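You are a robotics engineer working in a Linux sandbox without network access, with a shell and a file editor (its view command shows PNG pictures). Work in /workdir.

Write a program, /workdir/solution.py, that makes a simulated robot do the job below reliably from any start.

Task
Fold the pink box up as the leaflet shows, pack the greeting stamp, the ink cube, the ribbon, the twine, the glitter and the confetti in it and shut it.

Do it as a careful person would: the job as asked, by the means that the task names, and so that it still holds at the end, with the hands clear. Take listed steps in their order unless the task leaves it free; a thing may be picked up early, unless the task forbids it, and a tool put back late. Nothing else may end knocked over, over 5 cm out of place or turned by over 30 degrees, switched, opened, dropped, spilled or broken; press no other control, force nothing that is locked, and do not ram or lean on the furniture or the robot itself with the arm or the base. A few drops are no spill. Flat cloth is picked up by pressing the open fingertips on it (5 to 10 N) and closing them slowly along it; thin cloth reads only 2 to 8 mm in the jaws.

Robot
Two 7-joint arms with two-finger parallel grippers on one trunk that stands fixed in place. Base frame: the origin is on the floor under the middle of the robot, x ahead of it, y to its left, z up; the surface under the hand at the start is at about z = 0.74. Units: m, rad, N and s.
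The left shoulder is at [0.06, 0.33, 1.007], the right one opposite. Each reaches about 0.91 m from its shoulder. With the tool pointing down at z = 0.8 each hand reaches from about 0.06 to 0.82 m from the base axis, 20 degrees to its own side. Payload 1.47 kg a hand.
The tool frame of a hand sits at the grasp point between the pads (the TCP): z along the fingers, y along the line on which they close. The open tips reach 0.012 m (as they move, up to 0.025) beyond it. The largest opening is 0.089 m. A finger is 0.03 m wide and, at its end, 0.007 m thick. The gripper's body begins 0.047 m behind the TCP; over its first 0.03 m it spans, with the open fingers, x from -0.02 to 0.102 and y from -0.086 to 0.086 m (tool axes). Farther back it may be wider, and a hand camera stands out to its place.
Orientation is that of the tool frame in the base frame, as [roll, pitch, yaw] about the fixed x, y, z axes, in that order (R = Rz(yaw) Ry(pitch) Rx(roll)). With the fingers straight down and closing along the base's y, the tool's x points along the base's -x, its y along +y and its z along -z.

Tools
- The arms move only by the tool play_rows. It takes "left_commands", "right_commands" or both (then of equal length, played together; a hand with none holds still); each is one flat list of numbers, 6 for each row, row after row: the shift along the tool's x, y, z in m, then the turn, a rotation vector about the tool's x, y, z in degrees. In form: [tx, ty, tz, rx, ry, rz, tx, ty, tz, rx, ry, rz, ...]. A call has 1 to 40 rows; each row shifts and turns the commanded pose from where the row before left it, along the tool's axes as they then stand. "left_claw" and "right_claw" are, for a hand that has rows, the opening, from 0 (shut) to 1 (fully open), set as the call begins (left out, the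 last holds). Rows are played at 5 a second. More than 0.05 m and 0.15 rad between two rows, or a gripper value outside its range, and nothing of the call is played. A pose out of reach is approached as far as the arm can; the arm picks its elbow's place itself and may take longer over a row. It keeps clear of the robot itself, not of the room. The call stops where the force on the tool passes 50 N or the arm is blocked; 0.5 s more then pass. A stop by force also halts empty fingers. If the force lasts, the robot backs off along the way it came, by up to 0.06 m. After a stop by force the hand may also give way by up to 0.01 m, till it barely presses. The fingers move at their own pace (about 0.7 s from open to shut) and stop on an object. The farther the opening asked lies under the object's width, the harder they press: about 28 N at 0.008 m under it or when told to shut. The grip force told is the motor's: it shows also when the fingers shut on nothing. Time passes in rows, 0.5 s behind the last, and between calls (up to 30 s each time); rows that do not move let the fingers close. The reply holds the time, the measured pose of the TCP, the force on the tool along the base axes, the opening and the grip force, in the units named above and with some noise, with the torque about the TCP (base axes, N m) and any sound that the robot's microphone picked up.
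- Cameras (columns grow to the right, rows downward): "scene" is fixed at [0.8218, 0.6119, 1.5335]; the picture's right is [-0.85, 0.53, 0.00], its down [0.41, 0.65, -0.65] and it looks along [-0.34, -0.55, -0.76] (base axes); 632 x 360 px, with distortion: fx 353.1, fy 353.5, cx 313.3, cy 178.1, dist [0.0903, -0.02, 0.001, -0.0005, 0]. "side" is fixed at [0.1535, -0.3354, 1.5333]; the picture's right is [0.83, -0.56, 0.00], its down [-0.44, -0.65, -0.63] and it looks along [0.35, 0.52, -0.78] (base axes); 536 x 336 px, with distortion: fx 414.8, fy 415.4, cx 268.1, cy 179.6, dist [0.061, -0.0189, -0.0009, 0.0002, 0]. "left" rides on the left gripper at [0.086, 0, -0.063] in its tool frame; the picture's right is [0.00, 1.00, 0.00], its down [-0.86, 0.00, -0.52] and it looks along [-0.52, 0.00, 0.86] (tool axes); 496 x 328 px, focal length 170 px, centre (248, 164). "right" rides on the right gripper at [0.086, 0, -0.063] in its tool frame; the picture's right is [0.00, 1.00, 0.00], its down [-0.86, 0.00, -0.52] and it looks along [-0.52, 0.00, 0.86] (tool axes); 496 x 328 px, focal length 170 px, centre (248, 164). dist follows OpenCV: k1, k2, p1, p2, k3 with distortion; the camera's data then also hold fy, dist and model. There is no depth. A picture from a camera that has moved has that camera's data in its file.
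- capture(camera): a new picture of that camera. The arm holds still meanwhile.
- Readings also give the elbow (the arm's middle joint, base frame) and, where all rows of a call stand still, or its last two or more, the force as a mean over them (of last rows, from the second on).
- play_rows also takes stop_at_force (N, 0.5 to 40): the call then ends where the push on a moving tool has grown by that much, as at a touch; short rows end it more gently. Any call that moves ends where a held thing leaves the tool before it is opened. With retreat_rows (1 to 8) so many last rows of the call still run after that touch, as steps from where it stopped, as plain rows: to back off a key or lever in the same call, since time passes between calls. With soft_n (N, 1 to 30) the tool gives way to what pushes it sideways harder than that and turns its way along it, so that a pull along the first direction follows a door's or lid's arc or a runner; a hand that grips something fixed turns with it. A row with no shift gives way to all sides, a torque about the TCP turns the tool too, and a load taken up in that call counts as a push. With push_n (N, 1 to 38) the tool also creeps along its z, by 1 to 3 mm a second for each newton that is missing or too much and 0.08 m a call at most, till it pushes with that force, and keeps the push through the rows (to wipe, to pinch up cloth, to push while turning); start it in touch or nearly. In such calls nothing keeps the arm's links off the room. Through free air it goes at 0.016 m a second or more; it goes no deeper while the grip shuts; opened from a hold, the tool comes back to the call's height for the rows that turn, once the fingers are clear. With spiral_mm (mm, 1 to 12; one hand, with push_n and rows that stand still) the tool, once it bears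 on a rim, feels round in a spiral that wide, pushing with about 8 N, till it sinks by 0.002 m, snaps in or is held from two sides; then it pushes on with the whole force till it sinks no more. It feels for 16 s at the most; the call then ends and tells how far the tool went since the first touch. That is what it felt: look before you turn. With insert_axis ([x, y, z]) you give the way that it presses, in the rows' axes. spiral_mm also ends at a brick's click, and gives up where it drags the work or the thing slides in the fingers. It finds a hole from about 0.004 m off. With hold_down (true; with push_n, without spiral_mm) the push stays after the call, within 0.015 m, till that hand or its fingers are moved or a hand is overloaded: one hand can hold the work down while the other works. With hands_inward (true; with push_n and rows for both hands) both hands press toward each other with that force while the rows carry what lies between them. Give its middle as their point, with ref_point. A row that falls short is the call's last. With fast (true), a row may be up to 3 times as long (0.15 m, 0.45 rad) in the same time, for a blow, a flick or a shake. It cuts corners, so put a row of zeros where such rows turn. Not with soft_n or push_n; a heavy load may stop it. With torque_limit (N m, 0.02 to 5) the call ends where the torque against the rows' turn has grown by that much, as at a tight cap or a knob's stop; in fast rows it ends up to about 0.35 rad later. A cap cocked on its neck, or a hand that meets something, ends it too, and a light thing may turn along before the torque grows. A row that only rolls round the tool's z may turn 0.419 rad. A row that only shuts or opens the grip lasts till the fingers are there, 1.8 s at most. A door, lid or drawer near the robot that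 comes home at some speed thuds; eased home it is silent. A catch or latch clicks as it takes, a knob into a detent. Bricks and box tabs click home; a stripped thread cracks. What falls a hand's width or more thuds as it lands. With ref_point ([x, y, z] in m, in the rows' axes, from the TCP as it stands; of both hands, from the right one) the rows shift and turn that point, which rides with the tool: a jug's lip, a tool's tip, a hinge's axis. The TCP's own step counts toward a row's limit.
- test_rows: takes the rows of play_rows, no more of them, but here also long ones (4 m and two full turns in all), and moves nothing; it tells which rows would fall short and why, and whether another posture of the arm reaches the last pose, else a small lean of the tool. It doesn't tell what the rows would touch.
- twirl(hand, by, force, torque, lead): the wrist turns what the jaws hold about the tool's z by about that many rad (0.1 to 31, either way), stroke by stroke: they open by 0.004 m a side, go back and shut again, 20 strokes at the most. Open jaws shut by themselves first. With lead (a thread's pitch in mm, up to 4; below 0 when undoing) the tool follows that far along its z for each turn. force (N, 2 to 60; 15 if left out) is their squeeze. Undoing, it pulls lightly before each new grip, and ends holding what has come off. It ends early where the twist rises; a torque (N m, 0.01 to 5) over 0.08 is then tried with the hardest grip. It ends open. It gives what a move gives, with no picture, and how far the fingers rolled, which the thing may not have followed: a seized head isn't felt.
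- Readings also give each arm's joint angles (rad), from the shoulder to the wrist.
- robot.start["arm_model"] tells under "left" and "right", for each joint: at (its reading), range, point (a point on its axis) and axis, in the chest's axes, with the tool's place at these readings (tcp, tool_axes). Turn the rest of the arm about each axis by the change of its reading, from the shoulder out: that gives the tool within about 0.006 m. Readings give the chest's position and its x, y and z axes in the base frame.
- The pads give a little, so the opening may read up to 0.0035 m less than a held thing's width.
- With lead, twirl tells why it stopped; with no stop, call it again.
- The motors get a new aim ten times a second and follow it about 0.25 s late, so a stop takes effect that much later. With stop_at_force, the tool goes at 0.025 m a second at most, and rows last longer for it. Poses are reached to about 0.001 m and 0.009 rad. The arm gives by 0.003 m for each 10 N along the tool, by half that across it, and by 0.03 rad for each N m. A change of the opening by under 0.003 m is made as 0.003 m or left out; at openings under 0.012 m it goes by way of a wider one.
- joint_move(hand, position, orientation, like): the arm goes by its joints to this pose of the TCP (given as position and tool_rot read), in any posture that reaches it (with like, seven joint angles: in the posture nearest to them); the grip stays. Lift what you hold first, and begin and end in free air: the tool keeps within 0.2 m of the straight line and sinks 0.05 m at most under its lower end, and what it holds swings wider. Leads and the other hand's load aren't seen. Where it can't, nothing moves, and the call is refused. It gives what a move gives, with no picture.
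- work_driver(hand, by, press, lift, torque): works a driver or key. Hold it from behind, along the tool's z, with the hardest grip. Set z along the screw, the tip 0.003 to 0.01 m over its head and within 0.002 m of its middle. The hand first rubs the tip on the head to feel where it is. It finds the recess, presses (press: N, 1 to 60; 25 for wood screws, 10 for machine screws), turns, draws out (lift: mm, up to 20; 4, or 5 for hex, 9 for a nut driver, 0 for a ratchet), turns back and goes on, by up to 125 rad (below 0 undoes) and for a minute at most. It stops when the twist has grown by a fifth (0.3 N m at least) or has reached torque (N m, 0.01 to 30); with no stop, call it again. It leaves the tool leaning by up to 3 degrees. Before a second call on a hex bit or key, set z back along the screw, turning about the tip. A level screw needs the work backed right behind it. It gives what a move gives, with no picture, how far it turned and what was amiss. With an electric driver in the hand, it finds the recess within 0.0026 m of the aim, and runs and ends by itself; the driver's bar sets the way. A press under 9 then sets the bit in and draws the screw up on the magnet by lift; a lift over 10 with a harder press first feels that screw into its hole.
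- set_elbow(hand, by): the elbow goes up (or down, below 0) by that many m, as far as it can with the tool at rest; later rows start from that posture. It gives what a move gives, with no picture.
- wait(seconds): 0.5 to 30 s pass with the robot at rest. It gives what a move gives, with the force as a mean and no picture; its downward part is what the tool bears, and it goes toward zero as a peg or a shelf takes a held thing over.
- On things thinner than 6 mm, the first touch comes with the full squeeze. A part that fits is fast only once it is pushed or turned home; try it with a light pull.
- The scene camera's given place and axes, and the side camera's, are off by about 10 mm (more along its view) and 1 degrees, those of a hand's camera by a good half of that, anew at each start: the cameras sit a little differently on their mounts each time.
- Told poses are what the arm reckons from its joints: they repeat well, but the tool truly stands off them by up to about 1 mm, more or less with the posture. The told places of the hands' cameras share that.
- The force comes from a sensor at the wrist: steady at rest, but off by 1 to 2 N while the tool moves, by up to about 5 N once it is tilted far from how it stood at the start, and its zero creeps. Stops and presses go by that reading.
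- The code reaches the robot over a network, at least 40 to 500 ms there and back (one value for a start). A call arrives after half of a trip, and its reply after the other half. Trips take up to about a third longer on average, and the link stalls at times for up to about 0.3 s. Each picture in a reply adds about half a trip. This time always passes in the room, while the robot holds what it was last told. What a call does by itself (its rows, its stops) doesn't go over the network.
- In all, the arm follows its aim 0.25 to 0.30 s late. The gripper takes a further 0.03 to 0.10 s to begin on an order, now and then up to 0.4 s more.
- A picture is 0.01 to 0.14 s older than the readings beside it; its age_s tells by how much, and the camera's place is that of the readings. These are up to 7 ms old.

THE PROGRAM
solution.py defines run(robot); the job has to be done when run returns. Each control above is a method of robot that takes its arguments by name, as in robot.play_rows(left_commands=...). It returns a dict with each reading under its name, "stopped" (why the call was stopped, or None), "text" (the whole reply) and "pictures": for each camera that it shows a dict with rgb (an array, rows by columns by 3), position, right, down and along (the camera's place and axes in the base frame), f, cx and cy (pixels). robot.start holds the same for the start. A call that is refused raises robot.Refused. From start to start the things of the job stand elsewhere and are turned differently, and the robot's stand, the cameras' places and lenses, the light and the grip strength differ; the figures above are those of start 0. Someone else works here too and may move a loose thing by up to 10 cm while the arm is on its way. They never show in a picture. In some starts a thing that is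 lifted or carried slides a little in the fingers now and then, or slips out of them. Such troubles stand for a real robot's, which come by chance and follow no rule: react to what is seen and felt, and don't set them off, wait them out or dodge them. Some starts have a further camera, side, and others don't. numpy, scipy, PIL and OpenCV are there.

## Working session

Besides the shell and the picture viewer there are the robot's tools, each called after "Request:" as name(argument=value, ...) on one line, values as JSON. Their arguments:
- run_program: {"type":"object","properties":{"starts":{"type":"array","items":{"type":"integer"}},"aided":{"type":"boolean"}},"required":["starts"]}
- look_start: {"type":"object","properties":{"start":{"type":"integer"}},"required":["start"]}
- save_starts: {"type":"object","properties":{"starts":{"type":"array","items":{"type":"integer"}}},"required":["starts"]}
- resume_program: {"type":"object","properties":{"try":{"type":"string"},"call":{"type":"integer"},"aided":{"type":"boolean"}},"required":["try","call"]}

Start 0 reads:
time_s: 0.0
left_position: [0.4141, 0.2067, 1.0781]
left_tool_rot: [-3.141, 0.0, 3.141]
left_force: [0.0, 0.0, 0.0]
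left_torque: [0.0, 0.0, 0.0]
left_grip_width: 0.0888
left_finger_force: 0.0
left_joint angles: [0.654, -0.365, -0.26, 2.072, -0.093, 1.424, -2.717]
left_elbow: [0.023, 0.3761, 1.2991]
right_position: [0.4896, -0.2134, 0.9829]
right_tool_rot: [3.141, 0.0, 3.141]
right_force: [0.0, 0.0, 0.0]
right_torque: [0.0, 0.0, 0.0]
right_grip_width: 0.0888
right_finger_force: 0.0
right_joint angles: [1.714, -0.422, -1.286, 2.077, -0.433, 1.222, -2.531]
right_elbow: [0.125, -0.4289, 1.2799]
chest position: [-0.0001, 0.0, 1.0068]
chest axes: [[1.0, 0.0, 0.0], [0.0, 1.0, 0.0], [0.0, 0.0, 1.0]]
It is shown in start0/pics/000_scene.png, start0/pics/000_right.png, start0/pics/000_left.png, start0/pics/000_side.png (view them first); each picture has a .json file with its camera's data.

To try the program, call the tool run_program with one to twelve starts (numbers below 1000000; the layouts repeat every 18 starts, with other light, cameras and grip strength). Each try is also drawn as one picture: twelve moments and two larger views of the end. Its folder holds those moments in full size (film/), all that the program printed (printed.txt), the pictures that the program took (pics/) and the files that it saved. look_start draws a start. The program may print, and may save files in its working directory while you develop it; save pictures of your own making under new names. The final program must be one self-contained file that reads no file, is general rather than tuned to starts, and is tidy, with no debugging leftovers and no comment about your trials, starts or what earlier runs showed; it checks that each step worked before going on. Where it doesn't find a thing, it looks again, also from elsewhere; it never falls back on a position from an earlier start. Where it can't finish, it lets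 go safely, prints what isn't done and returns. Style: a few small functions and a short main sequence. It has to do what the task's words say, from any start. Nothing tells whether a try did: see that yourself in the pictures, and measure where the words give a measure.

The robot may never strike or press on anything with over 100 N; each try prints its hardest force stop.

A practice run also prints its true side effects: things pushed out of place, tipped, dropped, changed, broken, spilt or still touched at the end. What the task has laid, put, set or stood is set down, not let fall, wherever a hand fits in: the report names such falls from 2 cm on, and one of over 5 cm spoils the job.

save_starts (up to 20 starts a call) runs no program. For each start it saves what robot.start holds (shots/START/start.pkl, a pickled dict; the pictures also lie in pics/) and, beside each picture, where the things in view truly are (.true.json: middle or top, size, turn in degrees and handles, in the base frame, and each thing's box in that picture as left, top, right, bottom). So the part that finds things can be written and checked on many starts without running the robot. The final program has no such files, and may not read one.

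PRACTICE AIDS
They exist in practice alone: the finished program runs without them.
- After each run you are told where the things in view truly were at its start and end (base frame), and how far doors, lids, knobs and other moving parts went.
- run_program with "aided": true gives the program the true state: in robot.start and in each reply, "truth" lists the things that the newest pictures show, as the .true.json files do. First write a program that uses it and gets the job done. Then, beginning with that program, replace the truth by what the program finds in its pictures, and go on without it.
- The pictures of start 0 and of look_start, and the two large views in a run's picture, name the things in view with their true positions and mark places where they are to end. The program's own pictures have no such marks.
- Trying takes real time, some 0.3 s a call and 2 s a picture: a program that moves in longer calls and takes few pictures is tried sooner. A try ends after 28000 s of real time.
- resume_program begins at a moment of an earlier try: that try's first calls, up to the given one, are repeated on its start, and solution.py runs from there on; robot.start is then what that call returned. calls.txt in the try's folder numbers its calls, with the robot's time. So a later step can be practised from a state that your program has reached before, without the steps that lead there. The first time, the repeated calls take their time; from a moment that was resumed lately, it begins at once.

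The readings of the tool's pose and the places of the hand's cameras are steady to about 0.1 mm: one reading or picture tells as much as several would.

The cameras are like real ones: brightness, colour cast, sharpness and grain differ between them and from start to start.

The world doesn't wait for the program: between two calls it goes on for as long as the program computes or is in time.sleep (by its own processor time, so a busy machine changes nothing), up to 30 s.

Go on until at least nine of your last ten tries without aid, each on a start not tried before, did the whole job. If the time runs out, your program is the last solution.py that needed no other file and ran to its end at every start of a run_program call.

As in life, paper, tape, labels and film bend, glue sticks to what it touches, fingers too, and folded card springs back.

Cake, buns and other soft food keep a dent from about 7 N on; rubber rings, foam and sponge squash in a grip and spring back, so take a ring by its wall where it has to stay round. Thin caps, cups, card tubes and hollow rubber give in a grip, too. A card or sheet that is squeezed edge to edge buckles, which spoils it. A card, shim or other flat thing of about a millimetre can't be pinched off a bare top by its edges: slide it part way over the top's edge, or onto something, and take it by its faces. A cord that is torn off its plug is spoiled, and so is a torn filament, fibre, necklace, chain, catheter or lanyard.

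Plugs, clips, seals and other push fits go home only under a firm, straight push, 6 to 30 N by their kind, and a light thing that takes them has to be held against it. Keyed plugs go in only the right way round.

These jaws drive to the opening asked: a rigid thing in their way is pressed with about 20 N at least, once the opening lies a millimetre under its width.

```bash
cd /workdir; ls -laR . | head -60; nproc; free -g; python3 -V
```

```text
.:
total 16
drwxr-xr-x  4 agent agent 4096 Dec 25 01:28 .
drwxr-xr-x 22 root  root  4096 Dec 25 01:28 ..
drwxr-xr-x  2 agent agent 4096 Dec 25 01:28 pics
drwxr-xr-x  3 agent agent 4096 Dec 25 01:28 start0

./pics:
total 8
drwxr-xr-x 2 agent agent 4096 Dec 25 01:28 .
drwxr-xr-x 4 agent agent 4096 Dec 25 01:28 ..

./start0:
total 12
drwxr-xr-x 3 agent agent 4096 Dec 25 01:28 .
drwxr-xr-x 4 agent agent 4096 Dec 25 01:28 ..
drwxr-xr-x 2 agent agent 4096 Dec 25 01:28 pics

./start0/pics:
total 1092
drwxr-xr-x 2 agent agent   4096 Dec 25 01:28 .
drwxr-xr-x 3 agent agent   4096 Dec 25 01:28 ..
-rw-r--r-- 1 agent agent    196 Jan  1  1970 000_left.json
-rw-r--r-- 1 agent agent 224586 Jan  1  1970 000_left.png
-rw-r--r-- 1 agent agent    196 Jan  1  1970 000_right.json
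-rw-r--r-- 1 agent agent 268334 Jan  1  1970 000_right.png
-rw-r--r-- 1 agent agent    273 Jan  1  1970 000_scene.json
-rw-r--r-- 1 agent agent 337326 Jan  1  1970 000_scene.png
-rw-r--r-- 1 agent agent    275 Jan  1  1970 000_side.json
-rw-r--r-- 1 agent agent 254129 Jan  1  1970 000_side.png
2
               total        used        free      shared  buff/cache   available
Mem:               3           0           3           0           0           3
Swap:              0           0           0
Python 3.13.15
```

View /workdir/start0/pics/000_scene.png

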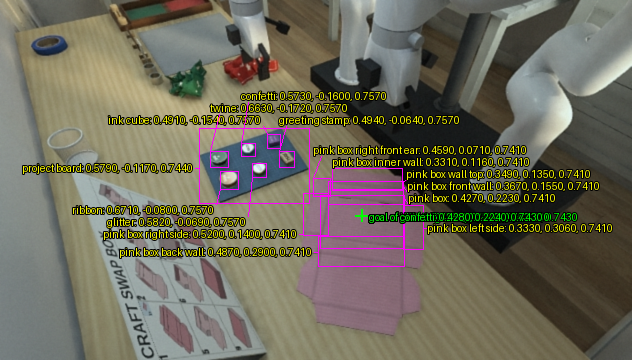

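View /workdir/start0/pics/000_right.png

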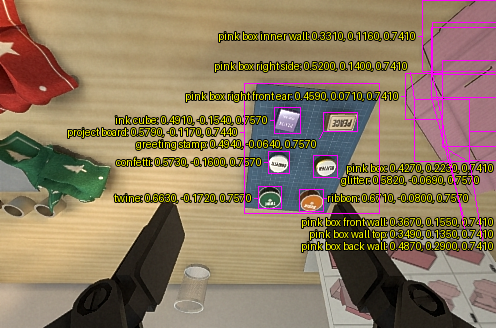

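View /workdir/start0/pics/000_left.png

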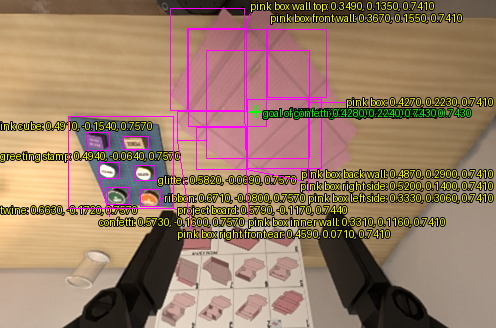

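View /workdir/start0/pics/000_side.png

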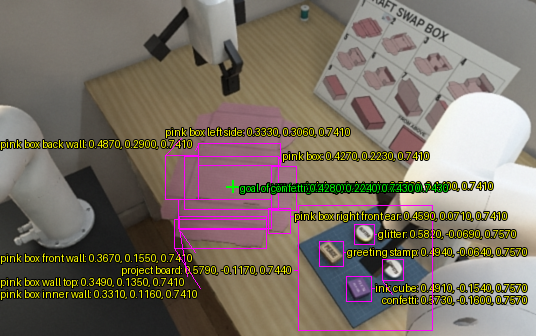

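Request:
save_starts(starts=[0,1,2,3,4,5,6,7,8,9,10,11,12,13,14,15,16,17])

```text
shots/0: start.pkl, pics/000_scene.true.json, pics/000_right.true.json, pics/000_left.true.json, pics/000_side.true.json
shots/1: start.pkl, pics/000_scene.true.json, pics/000_right.true.json, pics/000_left.true.json, pics/000_side.true.json
shots/2: start.pkl, pics/000_scene.true.json, pics/000_right.true.json, pics/000_left.true.json, pics/000_side.true.json
shots/3: start.pkl, pics/000_scene.true.json, pics/000_right.true.json, pics/000_left.true.json, pics/000_side.true.json
shots/4: start.pkl, pics/000_scene.true.json, pics/000_right.true.json, pics/000_left.true.json, pics/000_side.true.json
shots/5: start.pkl, pics/000_scene.true.json, pics/000_right.true.json, pics/000_left.true.json, pics/000_side.true.json
shots/6: start.pkl, pics/000_scene.true.json, pics/000_right.true.json, pics/000_left.true.json, pics/000_side.true.json
shots/7: start.pkl, pics/000_scene.true.json, pics/000_right.true.json, pics/000_left.true.json, pics/000_side.true.json
shots/8: start.pkl, pics/000_scene.true.json, pics/000_right.true.json, pics/000_left.true.json, pics/000_side.true.json
shots/9: start.pkl, pics/000_scene.true.json, pics/000_right.true.json, pics/000_left.true.json, pics/000_side.true.json
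shots/10: start.pkl, pics/000_scene.true.json, pics/000_right.true.json, pics/000_left.true.json, pics/000_side.true.json
shots/11: start.pkl, pics/000_scene.true.json, pics/000_right.true.json, pics/000_left.true.json, pics/000_side.true.json
shots/12: start.pkl, pics/000_scene.true.json, pics/000_right.true.json, pics/000_left.true.json, pics/000_side.true.json
shots/13: start.pkl, pics/000_scene.true.json, pics/000_right.true.json, pics/000_left.true.json, pics/000_side.true.json
shots/14: start.pkl, pics/000_scene.true.json, pics/000_right.true.json, pics/000_left.true.json, pics/000_side.true.json
shots/15: start.pkl, pics/000_scene.true.json, pics/000_right.true.json, pics/000_left.true.json, pics/000_side.true.json
shots/16: start.pkl, pics/000_scene.true.json, pics/000_right.true.json, pics/000_left.true.json, pics/000_side.true.json
shots/17: start.pkl, pics/000_scene.true.json, pics/000_right.true.json, pics/000_left.true.json, pics/000_side.true.json
```

```bash
cd /workdir; cat start0/pics/*.json; ls -R shots | head -40; pip list 2>/dev/null
```

```text
{"position": [0.3278, 0.2073, 1.1421], "right": [-0.0013, 1.0, -0.0001], "down": [0.8552, 0.0011, 0.5183], "along": [0.5183, 0.0006, -0.8552], "f": 170.5, "cx": 248.0, "cy": 164.0, "age_s": 0.109}{"position": [0.4036, -0.2122, 1.0459], "right": [0.0001, 1.0, 0.0002], "down": [0.8551, -0.0002, 0.5186], "along": [0.5186, 0.0001, -0.8551], "f": 170.5, "cx": 248.0, "cy": 164.0, "age_s": 0.105}{"position": [0.8218, 0.6119, 1.5335], "right": [-0.8465, 0.5324, 0.0], "down": [0.4059, 0.6455, -0.647], "along": [-0.3445, -0.5477, -0.7625], "f": 353.1, "cx": 313.3, "cy": 178.1, "fy": 353.5, "dist": [0.0903, -0.02, 0.001, -0.0005, 0], "model": "radial", "age_s": 0.113}{"position": [0.1535, -0.3354, 1.5333], "right": [0.8296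, -0.5584, 0.0], "down": [-0.4351, -0.6464, -0.6267], "along": [0.35, 0.5199, -0.7792], "f": 414.8, "cx": 268.1, "cy": 179.6, "fy": 415.4, "dist": [0.061, -0.0189, -0.0009, 0.0002, 0], "model": "radial", "age_s": 0.116}shots:
0
1
10
11
12
13
14
15
16
17
2
3
4
5
6
7
8
9

shots/0:
pics
start.pkl

shots/0/pics:
000_left.json
000_left.png
000_left.true.json
000_right.json
000_right.png
000_right.true.json
000_scene.json
000_scene.png
000_scene.true.json
000_side.json
000_side.png
000_side.true.json

shots/1:
pics
```

```bash
cd /workdir; python3 -c "
import json,pickle
for c in ['scene','left']:
    d=json.load(open(f'shots/0/pics/000_{c}.true.json'))
    if isinstance(d,list):
        for x in d: print(x)
    else: print(d)
s=pickle.load(open('shots/0/start.pkl','rb'))
for k,v in s.items():
    if k=='pictures':
        for c,p in v.items(): print(c,{a:(b.shape if hasattr(b,'shape') and b.ndim>1 else b) for a,b in p.items()})
    else: print(k,v)
"; python3 -c "import numpy,scipy,cv2,PIL;print(numpy.__version__,scipy.__version__,cv2.__version__,PIL.__version__)"; python3 -c "import matplotlib"; python3 -c "import mujoco"; which gcc g++
```

```text
{'time_s': 0.0, 'things': [{'name': 'pink box', 'centre': [0.427, 0.223, 0.741], 'size': [0.203, 0.133, 0.003], 'yaw': -42.0, 'tilt': 0, 'foot_top_z': [0.74, 0.743], 'box': [320, 195, 404, 248]}, {'name': 'greeting stamp', 'centre': [0.494, -0.064, 0.757], 'size': [0.044, 0.028, 0.019], 'yaw': -89.0, 'tilt': 0, 'foot_top_z': [0.748, 0.767], 'box': [279, 151, 294, 167]}, {'name': 'pink box inside', 'top': [0.428, 0.224, 0.743], 'size': [0.176, 0.096], 'yaw': -42.0}, {'name': 'ink cube', 'centre': [0.491, -0.154, 0.757], 'size': [0.034, 0.034, 0.019], 'yaw': -103.0, 'tilt': 0, 'foot_top_z': [0.748, 0.767], 'box': [267, 134, 280, 148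]}, {'name': 'ribbon', 'centre': [0.671, -0.08, 0.757], 'size': [0.048, 0.048, 0.019], 'yaw': -104.0, 'tilt': 0, 'foot_top_z': [0.748, 0.767], 'box': [220, 171, 238, 189]}, {'name': 'twine', 'centre': [0.663, -0.172, 0.757], 'size': [0.048, 0.048, 0.019], 'yaw': -86.0, 'tilt': 0, 'foot_top_z': [0.748, 0.767], 'box': [210, 151, 228, 167]}, {'name': 'glitter', 'centre': [0.582, -0.069, 0.757], 'size': [0.04, 0.04, 0.018], 'yaw': -88.0, 'tilt': 0, 'foot_top_z': [0.748, 0.766], 'box': [252, 163, 266, 177]}, {'name': 'confetti', 'centre': [0.573, -0.16, 0.757], 'size': [0.04, 0.04, 0.018], 'yaw': -102.0, 'tilt': 0, 'foot_top_z': [0.748, 0.766], 'box': [241, 143, 255, 156]}, {'name': 'project board', 'centre': [0.579, -0.117, 0.744], 'size': [0.2, 0.27, 0.008], 'yaw': -95.0, 'tilt': 0, 'foot_top_z': [0.74, 0.748], 'box': [199, 128, 309, 203]}, {'name': 'pink box front wall', 'centre': [0.367, 0.155, 0.741], 'moves': 'turns', 'axis': [-0.75, 0.66, 0.0], 'pivot': [0.382, 0.173, 0.741], 'now': -0.0, 'shut_open': [90.0, 0.0], 'box': [328, 181, 403, 204]}, {'name': 'pink box wall top', 'centre': [0.349, 0.135, 0.741], 'moves': 'turns', 'axis': [-0.75, 0.66, 0.0], 'pivot': [0.351, 0.138, 0.741], 'now': -0.0, 'shut_open': [90.0, 0.0], 'box': [332, 181, 402, 190]}, {'name': 'pink box back wall', 'centre': [0.487, 0.29, 0.741], 'moves': 'turns', 'axis': [0.75, -0.66, 0.0], 'pivot': [0.471, 0.273, 0.741], 'now': -0.0, 'shut_open': [90.0, 0.0], 'box': [318, 236, 404, 266]}, {'name': 'pink box inner wall', 'centre': [0.331, 0.116, 0.741], 'handles': [[0.321, 0.104, 0.741]], 'moves': 'turns', 'axis': [-0.75, 0.66, 0.0], 'pivot': [0.347, 0.133, 0.741], 'now': -0.0, 'shut_open': [90.0, 0.0], 'box': [332, 168, 402, 189]}, {'name': 'pink box right side', 'centre': [0.52, 0.14, 0.741], 'moves':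 'turns', 'axis': [-0.66, -0.75, 0.0], 'pivot': [0.502, 0.155, 0.741], 'now': 0.0, 'shut_open': [90.0, 0.0], 'box': [303, 193, 328, 235]}, {'name': 'pink box left side', 'centre': [0.333, 0.306, 0.741], 'moves': 'turns', 'axis': [0.66, 0.75, 0.0], 'pivot': [0.351, 0.29, 0.741], 'now': 0.0, 'shut_open': [90.0, 0.0], 'box': [403, 205, 423, 249]}, {'name': 'pink box right front ear', 'centre': [0.459, 0.071, 0.741], 'handles': [[0.44, 0.057, 0.741]], 'moves': 'turns', 'axis': [-0.75, 0.66, 0.0], 'pivot': [0.479, 0.092, 0.741], 'now': -0.0, 'shut_open': [90.0, 0.0], 'box': [313, 178, 330, 196]}]}
{'time_s': 0.0, 'things': [{'name': 'pink box', 'centre': [0.427, 0.223, 0.741], 'size': [0.203, 0.133, 0.003], 'yaw': -42.0, 'tilt': 0, 'foot_top_z': [0.74, 0.743], 'box': [206, 50, 309, 158]}, {'name': 'greeting stamp', 'centre': [0.494, -0.064, 0.757], 'size': [0.044, 0.028, 0.019], 'yaw': -89.0, 'tilt': 0, 'foot_top_z': [0.748, 0.767], 'box': [123, 136, 148, 149]}, {'name': 'pink box inside', 'top': [0.428, 0.224, 0.743], 'size': [0.176, 0.096], 'yaw': -42.0}, {'name': 'ink cube', 'centre': [0.491, -0.154, 0.757], 'size': [0.034, 0.034, 0.019], 'yaw': -103.0, 'tilt': 0, 'foot_top_z': [0.748, 0.767], 'box': [86, 132, 109, 150]}, {'name': 'ribbon', 'centre': [0.671, -0.08, 0.757], 'size': [0.048, 0.048, 0.019], 'yaw': -104.0, 'tilt': 0, 'foot_top_z': [0.748, 0.767], 'box': [140, 189, 160, 206]}, {'name': 'twine', 'centre': [0.663, -0.172, 0.757], 'size': [0.048, 0.048, 0.019], 'yaw': -86.0, 'tilt': 0, 'foot_top_z': [0.748, 0.767], 'box': [107, 187, 129, 204]}, {'name': 'glitter', 'centre': [0.582, -0.069, 0.757], 'size': [0.04, 0.04, 0.018], 'yaw': -88.0, 'tilt': 0, 'foot_top_z': [0.748, 0.766], 'box': [135, 165, 154, 180]}, {'name': 'confetti', 'centre': [0.573, -0.16, 0.757], 'size':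 [0.04, 0.04, 0.018], 'yaw': -102.0, 'tilt': 0, 'foot_top_z': [0.748, 0.766], 'box': [99, 162, 119, 178]}, {'name': 'project board', 'centre': [0.579, -0.117, 0.744], 'size': [0.2, 0.27, 0.008], 'yaw': -95.0, 'tilt': 0, 'foot_top_z': [0.74, 0.748], 'box': [68, 116, 173, 208]}, {'name': 'pink box front wall', 'centre': [0.367, 0.155, 0.741], 'moves': 'turns', 'axis': [-0.75, 0.66, 0.0], 'pivot': [0.382, 0.173, 0.741], 'now': -0.0, 'shut_open': [90.0, 0.0], 'box': [188, 29, 266, 126]}, {'name': 'pink box wall top', 'centre': [0.349, 0.135, 0.741], 'moves': 'turns', 'axis': [-0.75, 0.66, 0.0], 'pivot': [0.351, 0.138, 0.741], 'now': -0.0, 'shut_open': [90.0, 0.0], 'box': [187, 28, 246, 111]}, {'name': 'pink box back wall', 'centre': [0.487, 0.29, 0.741], 'moves': 'turns', 'axis': [0.75, -0.66, 0.0], 'pivot': [0.471, 0.273, 0.741], 'now': -0.0, 'shut_open': [90.0, 0.0], 'box': [247, 99, 321, 168]}, {'name': 'pink box inner wall', 'centre': [0.331, 0.116, 0.741], 'handles': [[0.321, 0.104, 0.741]], 'moves': 'turns', 'axis': [-0.75, 0.66, 0.0], 'pivot': [0.347, 0.133, 0.741], 'now': -0.0, 'shut_open': [90.0, 0.0], 'box': [170, 8, 244, 110]}, {'name': 'pink box right side', 'centre': [0.52, 0.14, 0.741], 'moves': 'turns', 'axis': [-0.66, -0.75, 0.0], 'pivot': [0.502, 0.155, 0.741], 'now': 0.0, 'shut_open': [90.0, 0.0], 'box': [196, 127, 246, 169]}, {'name': 'pink box left side', 'centre': [0.333, 0.306, 0.741], 'moves': 'turns', 'axis': [0.66, 0.75, 0.0], 'pivot': [0.351, 0.29, 0.741], 'now': 0.0, 'shut_open': [90.0, 0.0], 'box': [267, 29, 326, 97]}, {'name': 'pink box right front ear', 'centre': [0.459, 0.071, 0.741], 'handles': [[0.44, 0.057, 0.741]], 'moves': 'turns', 'axis': [-0.75, 0.66, 0.0], 'pivot': [0.479, 0.092, 0.741], 'now': -0.0, 'shut_open': [90.0, 0.0], 'box': [177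, 111, 206, 140]}]}
stopped None
text time_s: 0.0
left_position: [0.4141, 0.2067, 1.0781]
left_tool_rot: [-3.141, 0.0, 3.141]
left_force: [0.0, 0.0, 0.0]
left_torque: [0.0, 0.0, 0.0]
left_grip_width: 0.0888
left_finger_force: 0.0
left_joint angles: [0.654, -0.365, -0.26, 2.072, -0.093, 1.424, -2.717]
left_elbow: [0.023, 0.3761, 1.2991]
right_position: [0.4896, -0.2134, 0.9829]
right_tool_rot: [3.141, 0.0, 3.141]
right_force: [0.0, 0.0, 0.0]
right_torque: [0.0, 0.0, 0.0]
right_grip_width: 0.0888
right_finger_force: 0.0
right_joint angles: [1.714, -0.422, -1.286, 2.077, -0.433, 1.222, -2.531]
right_elbow: [0.125, -0.4289, 1.2799]
chest position: [-0.0001, 0.0, 1.0068]
chest axes: [[1.0, 0.0, 0.0], [0.0, 1.0, 0.0], [0.0, 0.0, 1.0]]
time_s 0.0
left_position [0.4141, 0.2067, 1.0781]
left_tool_rot [-3.141, 0.0, 3.141]
left_force [0.0, 0.0, 0.0]
left_torque [0.0, 0.0, 0.0]
left_grip_width 0.0888
left_finger_force 0.0
left_joint angles [0.654, -0.365, -0.26, 2.072, -0.093, 1.424, -2.717]
left_elbow [0.023, 0.3761, 1.2991]
right_position [0.4896, -0.2134, 0.9829]
right_tool_rot [3.141, 0.0, 3.141]
right_force [0.0, 0.0, 0.0]
right_torque [0.0, 0.0, 0.0]
right_grip_width 0.0888
right_finger_force 0.0
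right_joint angles [1.714, -0.422, -1.286, 2.077, -0.433, 1.222, -2.531]
right_elbow [0.125, -0.4289, 1.2799]
chest position [-0.0001, 0.0, 1.0068]
chest axes [[1.0, 0.0, 0.0], [0.0, 1.0, 0.0], [0.0, 0.0, 1.0]]
scene {'position': array([0.8218, 0.6119, 1.5335]), 'right': array([-0.8465,  0.5324,  0.    ]), 'down': array([ 0.4059,  0.6455, -0.647 ]), 'along': array([-0.3445, -0.5477, -0.7625]), 'f': 353.1, 'cx': 313.3, 'cy': 178.1, 'fy': 353.5, 'dist': array([ 0.0903, -0.02  ,  0.001 , -0.0005,  0.    ]), 'model': 'radial', 'age_s': 0.113, 'rgb': (360, 632, 3)}
right {'position': array([ 0.4036, -0.2122,  1.0459]), 'right': array([1.e-04, 1.e+00, 2.e-04]), 'down': array([ 8.551e-01, -2.000e-04,  5.186e-01]), 'along': array([ 5.186e-01,  1.000e-04, -8.551e-01]), 'f': 170.5, 'cx': 248.0, 'cy': 164.0, 'age_s': 0.105, 'rgb': (328, 496, 3)}
left {'position': array([0.3278, 0.2073, 1.1421]), 'right': array([-1.3e-03,  1.0e+00, -1.0e-04]), 'down': array([0.8552, 0.0011, 0.5183]), 'along': array([ 5.183e-01,  6.000e-04, -8.552e-01]), 'f': 170.5, 'cx': 248.0, 'cy': 164.0, 'age_s': 0.109, 'rgb': (328, 496, 3)}
side {'position': array([ 0.1535, -0.3354,  1.5333]), 'right': array([ 0.8296, -0.5584,  0.    ]), 'down': array([-0.4351, -0.6464, -0.6267]), 'along': array([ 0.35  ,  0.5199, -0.7792]), 'f': 414.8, 'cx': 268.1, 'cy': 179.6, 'fy': 415.4, 'dist': array([ 0.061 , -0.0189, -0.0009,  0.0002,  0.    ]), 'model': 'radial', 'age_s': 0.116, 'rgb': (336, 536, 3)}
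arm_model {'left': {'at': [0.6545, -0.3653, -0.26075, 2.0724, -0.0932, 1.42349, -2.71678], 'range': [[-3.05433, 3.05433], [-2.02458, 2.05949], [-3.05433, 3.05433], [-0.05236, 3.15905], [-3.05433, 3.05433], [-1.65806, 3.10669], [-3.05433, 3.05433]], 'point': [[0.06, 0.33, 0.0], [0.06, 0.33, 0.0], [-0.023, 0.3937, 0.2737], [0.0228, 0.3756, 0.2918], [0.3448, 0.2381, 0.318], [0.3448, 0.2381, 0.318], [0.4141, 0.2069, 0.221]], 'axis': [[0.0, 0.0, -1.0], [0.6088, 0.7933, 0.0], [0.2834, -0.2175, -0.934], [0.3972, 0.9131, -0.0921], [-0.9016, 0.407, 0.1464], [0.4114, 0.9114, -0.0001], [-0.0003, 0.0003, 1.0]], 'slides': [False, False, False, False, False, False, False], 'tcp': [0.4142, 0.2068, 0.0712], 'tool_axes': [[-1.0, -0.0007, -0.0003], [-0.0007, 1.0, -0.0003], [0.0003, -0.0003, -1.0]]}, 'right': {'at': [1.71391, -0.42289, -1.28613, 2.07694, -0.43249, 1.22225, -2.53073], 'range': [[-3.05433, 3.05433], [-2.02458, 2.05949], [-3.05433, 3.05433], [-0.05236, 3.15905], [-3.05433, 3.05433], [-1.65806, 3.10669], [-3.05433, 3.05433]], 'point': [[0.06, -0.33, 0.0], [0.06, -0.33, 0.0], [0.0772, -0.449, 0.2672], [0.1251, -0.4285, 0.2732], [0.4273, -0.257, 0.2225], [0.4273, -0.257, 0.2225], [0.4896, -0.2134, 0.1255]], 'axis': [[0.0, 0.0, 1.0], [-0.9898, -0.1427, 0.0], [0.0586, -0.4063, 0.9119], [-0.4029, 0.8261, 0.394], [0.7705, 0.5385, -0.3412], [-0.5729, 0.8197, -0.0001], [0.0004, 0.0002, -1.0]], 'slides': [False, False, False, False, False, False, False], 'tcp': [0.4897, -0.2134, -0.0243], 'tool_axes': [[-1.0, 0.0008, -0.0004], [0.0008, 1.0, 0.0002], [0.0004, 0.0002, -1.0]]}}
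2.3.5 1.16.1 4.12.0 12.3.0Traceback (most recent call last):
  File "<string>", line 1, in <module>
    import matplotlib
ModuleNotFoundError: No module named 'matplotlib'
which: no gcc in (/usr/local/sbin:/usr/local/bin:/usr/sbin:/usr/bin:/sbin:/bin)
which: no g++ in (/usr/local/sbin:/usr/local/bin:/usr/sbin:/usr/bin:/sbin:/bin)
```

```bash
cd /workdir; mkdir -p v; python3 -c "
import cv2,numpy as np
for k in range(2):
    ims=[cv2.imread(f'shots/{i}/pics/000_scene.png') for i in range(9*k,9*k+9)]
    ims=[cv2.resize(i,(632,360)) for i in ims]
    cv2.imwrite(f'v/all{k}.png',np.vstack([np.hstack(ims[j*3:j*3+3]) for j in range(3)]))
"; ls shots/*/pics/000_side.png
```

```text
shots/0/pics/000_side.png
shots/1/pics/000_side.png
shots/10/pics/000_side.png
shots/11/pics/000_side.png
shots/12/pics/000_side.png
shots/13/pics/000_side.png
shots/14/pics/000_side.png
shots/15/pics/000_side.png
shots/16/pics/000_side.png
shots/17/pics/000_side.png
shots/2/pics/000_side.png
shots/3/pics/000_side.png
shots/4/pics/000_side.png
shots/5/pics/000_side.png
shots/6/pics/000_side.png
shots/7/pics/000_side.png
shots/8/pics/000_side.png
shots/9/pics/000_side.png
```

View /workdir/v/all0.png

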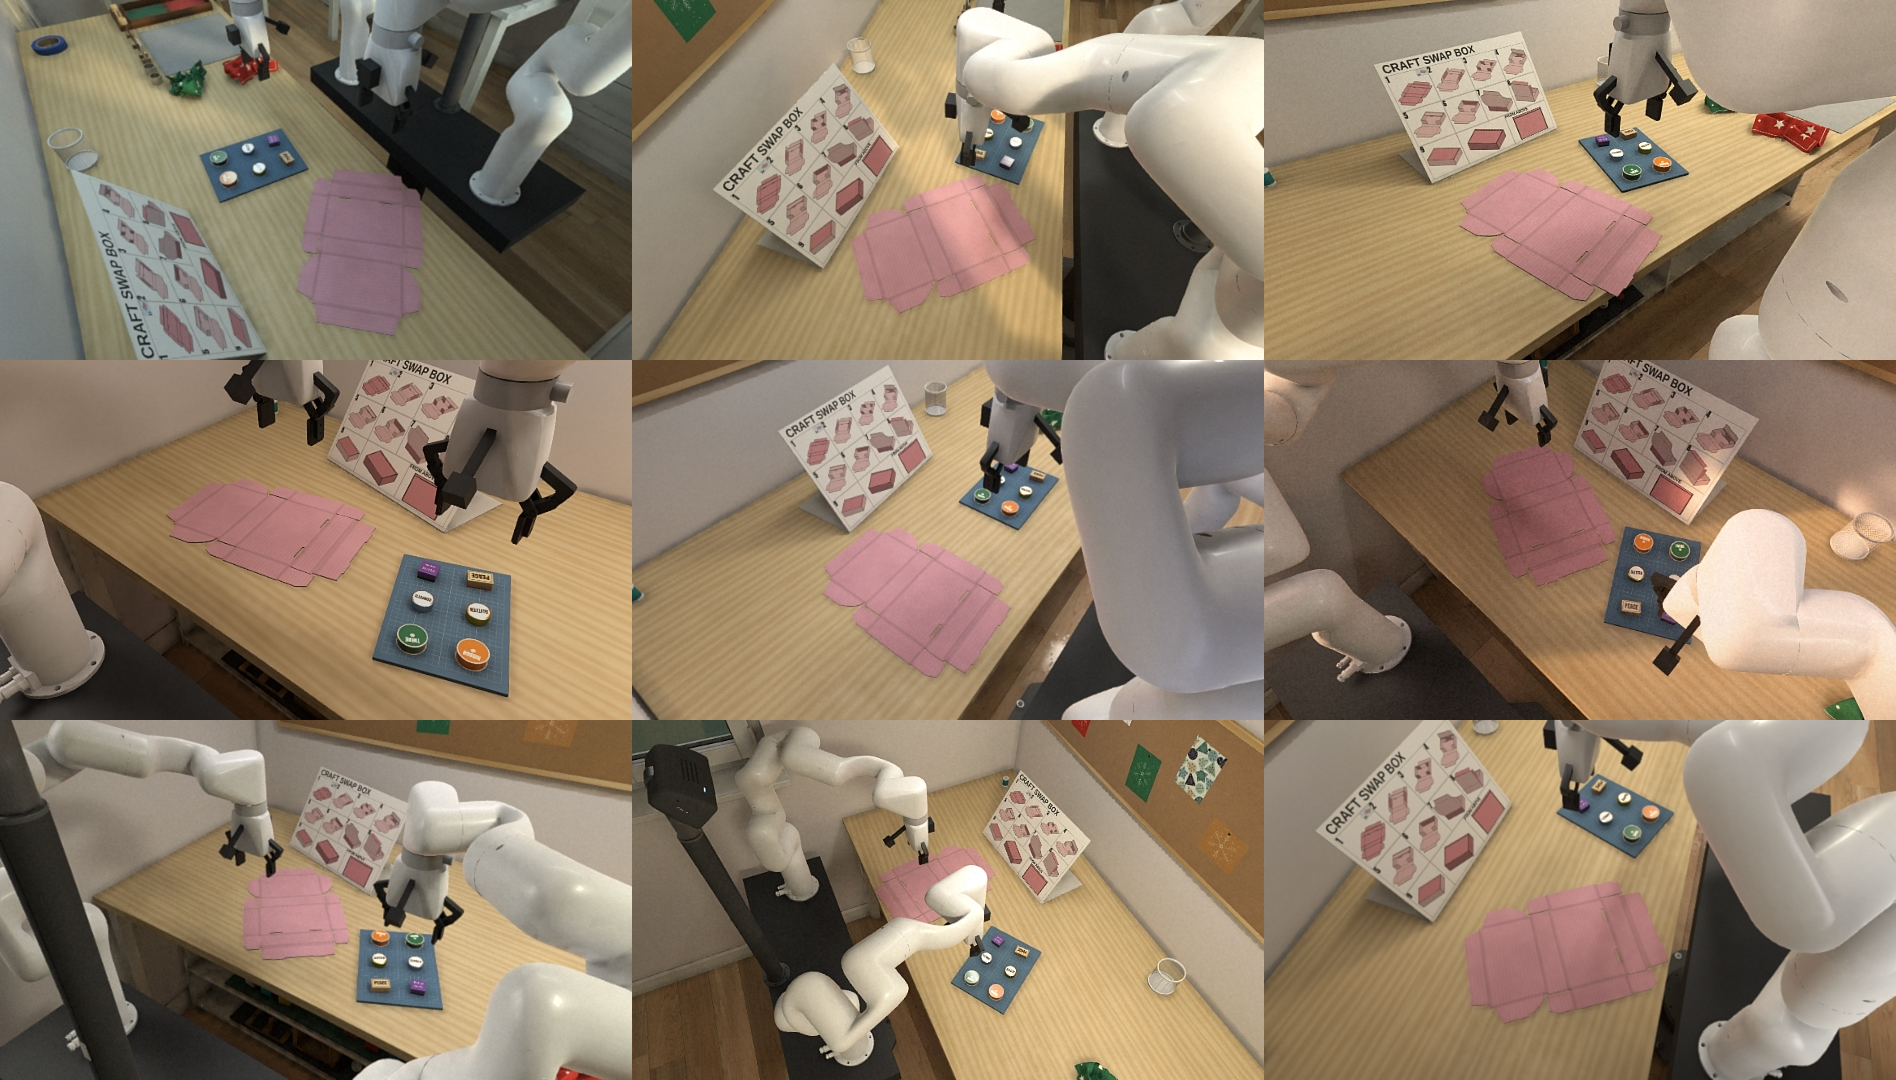

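View /workdir/v/all1.png

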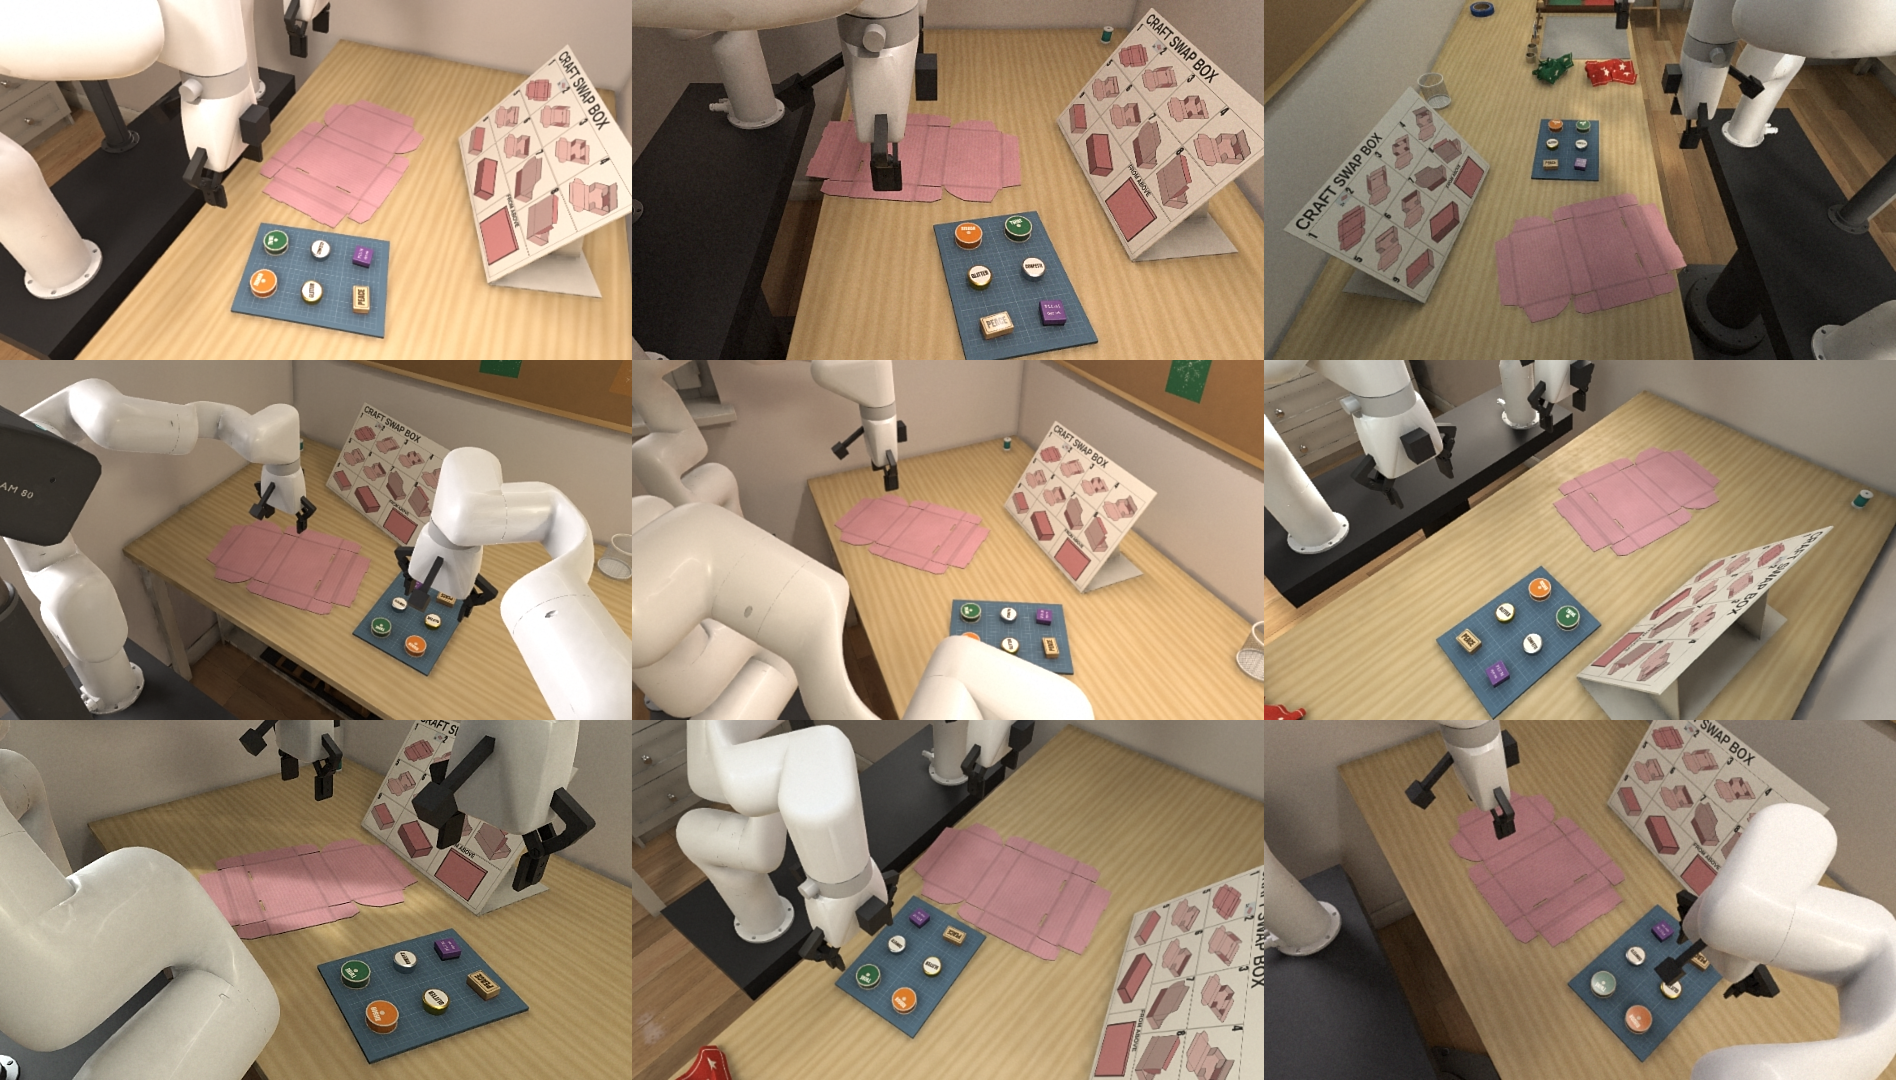

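```bash
cd /workdir; cat > tab.py <<'E'
import json,pickle,glob
import numpy as np
names=set()
for i in range(18):
    T={}
    for f in glob.glob(f'shots/{i}/pics/*.true.json'):
        for t in json.load(open(f))['things']: T[t['name']]=t
    names|=set(T)
    s=pickle.load(open(f'shots/{i}/start.pkl','rb'))
    b=T['pink box']
    fw=T['pink box front wall']['centre']
    d=np.array(fw[:2])-b['centre'][:2]
    pb=T['project board']
    print(i,b['centre'],b['size'],b['yaw'],'front dir',round(np.degrees(np.arctan2(d[1],d[0]))),'board',pb['centre'],pb['yaw'],s['left_position'],s['right_position'],s['chest position'])
print(names)
E
python3 tab.py; cat > tab2.py <<'E'
import json,pickle,glob
import numpy as np
from collections import defaultdict
D=defaultdict(list)
for i in range(18):
    T={}
    for f in glob.glob(f'shots/{i}/pics/*.true.json'):
        for t in json.load(open(f))['things']: T[t['name']]=t
    b=T['pink box']; c=np.array(b['centre'])
    fw=np.array(T['pink box front wall']['centre']); bw=np.array(T['pink box back wall']['centre'])
    rs=np.array(T['pink box right side']['centre']); ls=np.array(T['pink box left side']['centre'])
    x=rs-ls; x/=np.linalg.norm(x); y=np.array([-x[1],x[0],0]); R=np.array([x,y,[0,0,1]])
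    for n,t in T.items():
        if n.startswith('pink') and 'pivot' in t:
            D[n].append(np.r_[R@(np.array(t['centre'])-c),R@(np.array(t['pivot'])-c),R@np.array(t['axis']), R@(np.array(t['handles'][0])-c) if 'handles' in t else [0,0,0]])
            D[n+'so']=t['shut_open']
np.set_printoptions(precision=1,suppress=True,linewidth=200)
for n,v in D.items():
    if not n.endswith('so'): print(n,len(v),np.mean(v,0)*1000,np.std(v,0).max()*1000,D[n+'so'])
E
python3 tab2.py
```

```text
0 [0.427, 0.223, 0.741] [0.203, 0.133, 0.003] -42.0 front dir -131 board [0.579, -0.117, 0.744] -95.0 [0.4141, 0.2067, 1.0781] [0.4896, -0.2134, 0.9829] [-0.0001, 0.0, 1.0068]Traceback (most recent call last):
  File "/workdir/tab.py", line 13, in <module>
    pb=T['project board']
       ~^^^^^^^^^^^^^^^^^
KeyError: 'project board'
Traceback (most recent call last):
  File "/workdir/tab2.py", line 11, in <module>
    rs=np.array(T['pink box right side']['centre']); ls=np.array(T['pink box left side']['centre'])
                ~^^^^^^^^^^^^^^^^^^^^^^^
KeyError: 'pink box right side'
```

```bash
cd /workdir; python3 -c "
import cv2,numpy as np
for k in range(2):
    ims=[cv2.imread(f'shots/{i}/pics/000_left.png') for i in range(9*k,9*k+9)]
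    print([i.shape for i in ims])
    ims=[cv2.resize(i,(496,328)) for i in ims]
    cv2.imwrite(f'v/all{k}.png',np.vstack([np.hstack(ims[j*3:j*3+3]) for j in range(3)]))
"
```

```text
[(328, 496, 3), (328, 496, 3), (328, 496, 3), (328, 496, 3), (328, 496, 3), (328, 496, 3), (328, 496, 3), (328, 496, 3), (328, 496, 3)]
[(328, 496, 3), (328, 496, 3), (328, 496, 3), (328, 496, 3), (328, 496, 3), (328, 496, 3), (328, 496, 3), (328, 496, 3), (328, 496, 3)]
```

View /workdir/v/all0.png

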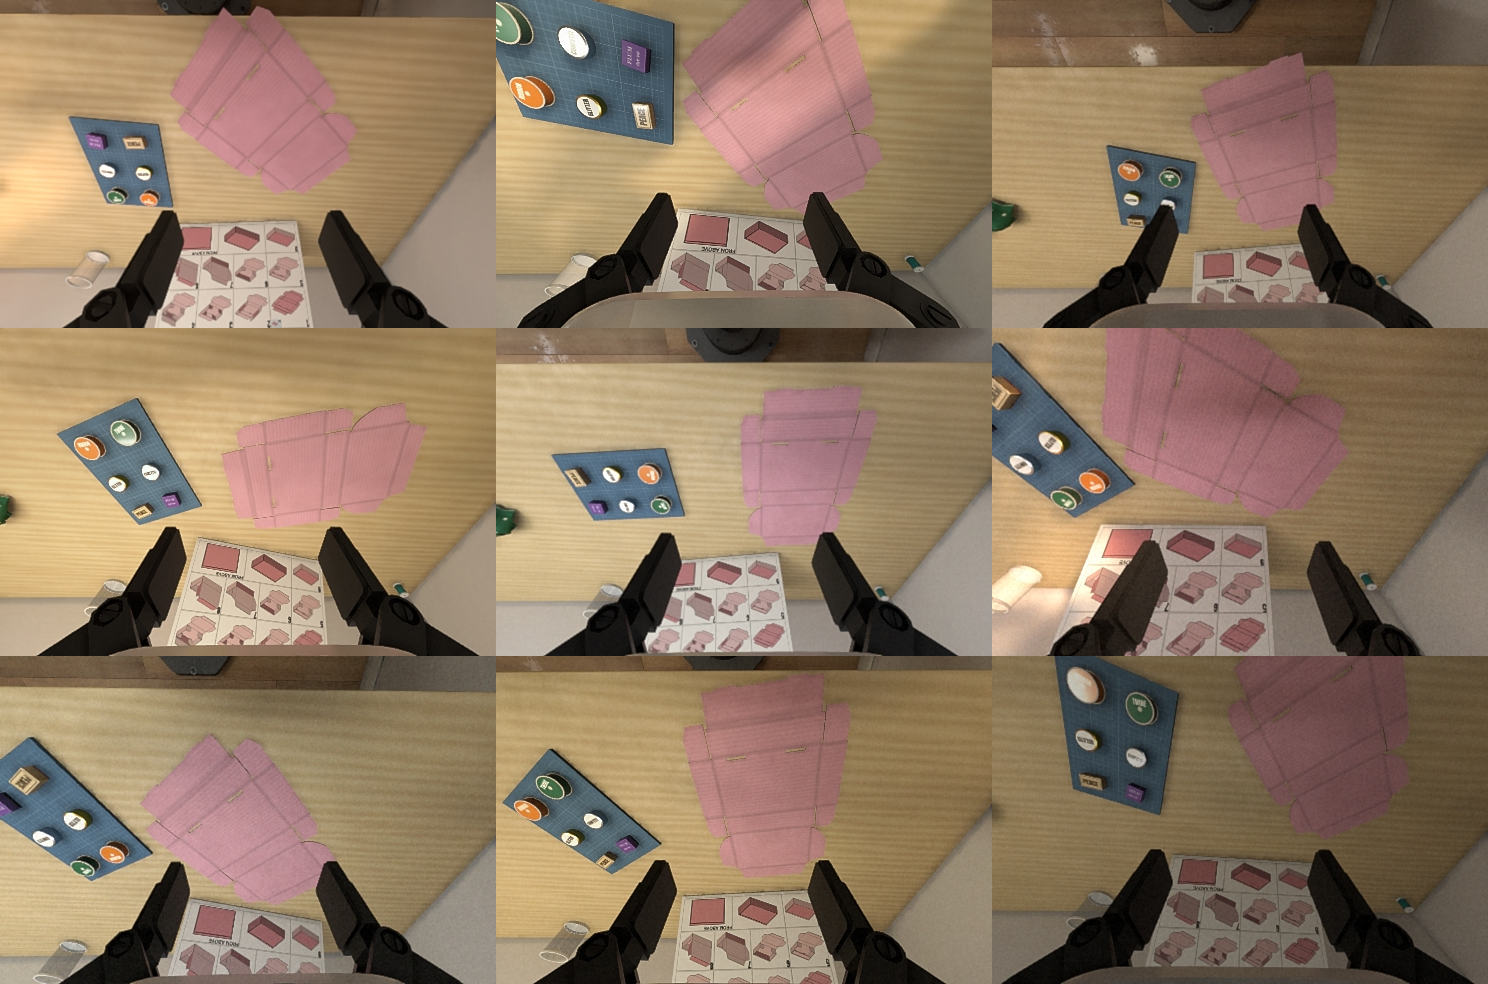

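```bash
cd /workdir; cat > tab.py <<'E'
import json,pickle,glob
import numpy as np
from scipy.spatial.transform import Rotation as Ro
names=set()
np.set_printoptions(precision=3,suppress=True,linewidth=200)
for i in range(18):
    T={}
    for f in glob.glob(f'shots/{i}/pics/*.true.json'):
        for t in json.load(open(f))['things']: T[t['name']]=t
    names|=set(T)
    s=pickle.load(open(f'shots/{i}/start.pkl','rb'))
    b=T['pink box']
    fw=T['pink box front wall']['centre']
    d=np.array(fw[:2])-b['centre'][:2]
    pb=T.get('project board',{})
    print(i,b['centre'],b['size'],b['yaw'],'front dir',round(np.degrees(np.arctan2(d[1],d[0]))),'board',pb.get('centre'),pb.get('yaw'),s['chest position'], s['arm_model']['left']['point'][0])
    for h in ['left','right']:
        R=Ro.from_euler('xyz',s[h+'_tool_rot']).as_matrix(); p=s['pictures'][h]
        print('     ',h,s[h+'_position'],s[h+'_tool_rot'],R.T@(p['position']-s[h+'_position']),R.T@p['along'],p['f'],p.get('dist'))
print(names)
E
python3 tab.py; cat > tab2.py <<'E'
import json,pickle,glob
import numpy as np
from collections import defaultdict
D=defaultdict(list)
for i in range(18):
    T={}
    for f in glob.glob(f'shots/{i}/pics/*.true.json'):
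        for t in json.load(open(f))['things']: T[t['name']]=t
    b=T['pink box']; c=np.array(b['centre'])
    fw=np.array(T['pink box front wall']['centre'])
    y=c-fw; y[2]=0; y/=np.linalg.norm(y); x=np.array([y[1],-y[0],0]); R=np.array([x,y,[0,0,1]])
    for n,t in T.items():
        if n.startswith('pink') and 'pivot' in t:
            D[n].append(np.r_[R@(np.array(t['centre'])-c),R@(np.array(t['pivot'])-c),R@np.array(t['axis']), R@(np.array(t['handles'][0])-c) if 'handles' in t else [0,0,0]])
            D[n+'so']=t['shut_open']
np.set_printoptions(precision=1,suppress=True,linewidth=200)
for n,v in D.items():
    if not n.endswith('so'): print(n,len(v),np.mean(v,0)*1000,np.std(v,0).max()*1000,D[n+'so'])
E
python3 tab2.py
```

```text
0 [0.427, 0.223, 0.741] [0.203, 0.133, 0.003] -42.0 front dir -131 board [0.579, -0.117, 0.744] -95.0 [-0.0001, 0.0, 1.0068] [0.06, 0.33, 0.0]
      left [0.4141, 0.2067, 1.0781] [-3.141, 0.0, 3.141] [ 0.086  0.001 -0.064] [-0.518  0.001  0.855] 170.5 None
      right [0.4896, -0.2134, 0.9829] [3.141, 0.0, 3.141] [ 0.086  0.001 -0.063] [-0.519 -0.     0.855] 170.5 None
1 [0.462, 0.108, 0.741] [0.203, 0.133, 0.003] -55.0 front dir -145 board None None [0.0001, 0.0, 1.007] [0.06, 0.33, 0.0]
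      left [0.4615, 0.0319, 0.9946] [3.141, 0.0, -3.142] [ 0.087  0.001 -0.064] [-0.517  0.001  0.856] 170.5 None
      right [0.4676, -0.4385, 1.0511] [-3.141, 0.0, -3.141] [ 0.087  0.001 -0.063] [-0.516  0.001  0.856] 170.5 None
2 [0.522, 0.199, 0.741] [0.203, 0.133, 0.003] -72.0 front dir -162 board None None [-0.0001, -0.0001, 1.007] [0.06, 0.33, 0.0]
      left [0.4444, 0.1293, 1.0226] [-3.142, 0.0, 3.141] [ 0.085 -0.    -0.063] [-0.516 -0.002  0.857] 170.5 None
      right [0.4156, -0.204, 1.0251] [3.138, 0.0, 3.142] [ 0.086 -0.001 -0.064] [-0.516 -0.003  0.857] 170.5 None
3 [0.541, 0.283, 0.741] [0.203, 0.133, 0.003] 10.0 front dir -80 board [0.525, -0.099, 0.744] 110.0 [0.0, 0.0002, 1.007] [0.06, 0.33, 0.0]
      left [0.4325, 0.1642, 1.0534] [3.142, 0.0, 3.141] [ 0.086 -0.    -0.064] [-0.515  0.001  0.857] 170.5 None
      right [0.4415, -0.1393, 1.0128] [-3.141, 0.0, -3.141] [ 0.086 -0.001 -0.063] [-0.515 -0.     0.857] 170.5 None
4 [0.463, 0.192, 0.741] [0.203, 0.133, 0.003] -88.0 front dir -178 board [0.522, -0.263, 0.744] 3.0 [-0.0, -0.0001, 1.0069] [0.06, 0.33, 0.0]
      left [0.3881, 0.0505, 1.0705] [3.141, -0.002, -3.14] [ 0.086 -0.001 -0.064] [-0.517  0.001  0.856] 170.5 None
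      right [0.3682, -0.2797, 1.0802] [3.14, 0.0, -3.14] [ 0.086 -0.001 -0.063] [-0.517  0.     0.856] 170.5 NoneTraceback (most recent call last):
  File "/workdir/tab.py", line 13, in <module>
    fw=T['pink box front wall']['centre']
       ~^^^^^^^^^^^^^^^^^^^^^^^
KeyError: 'pink box front wall'
Traceback (most recent call last):
  File "/workdir/tab2.py", line 10, in <module>
    fw=np.array(T['pink box front wall']['centre'])
                ~^^^^^^^^^^^^^^^^^^^^^^^
KeyError: 'pink box front wall'
```

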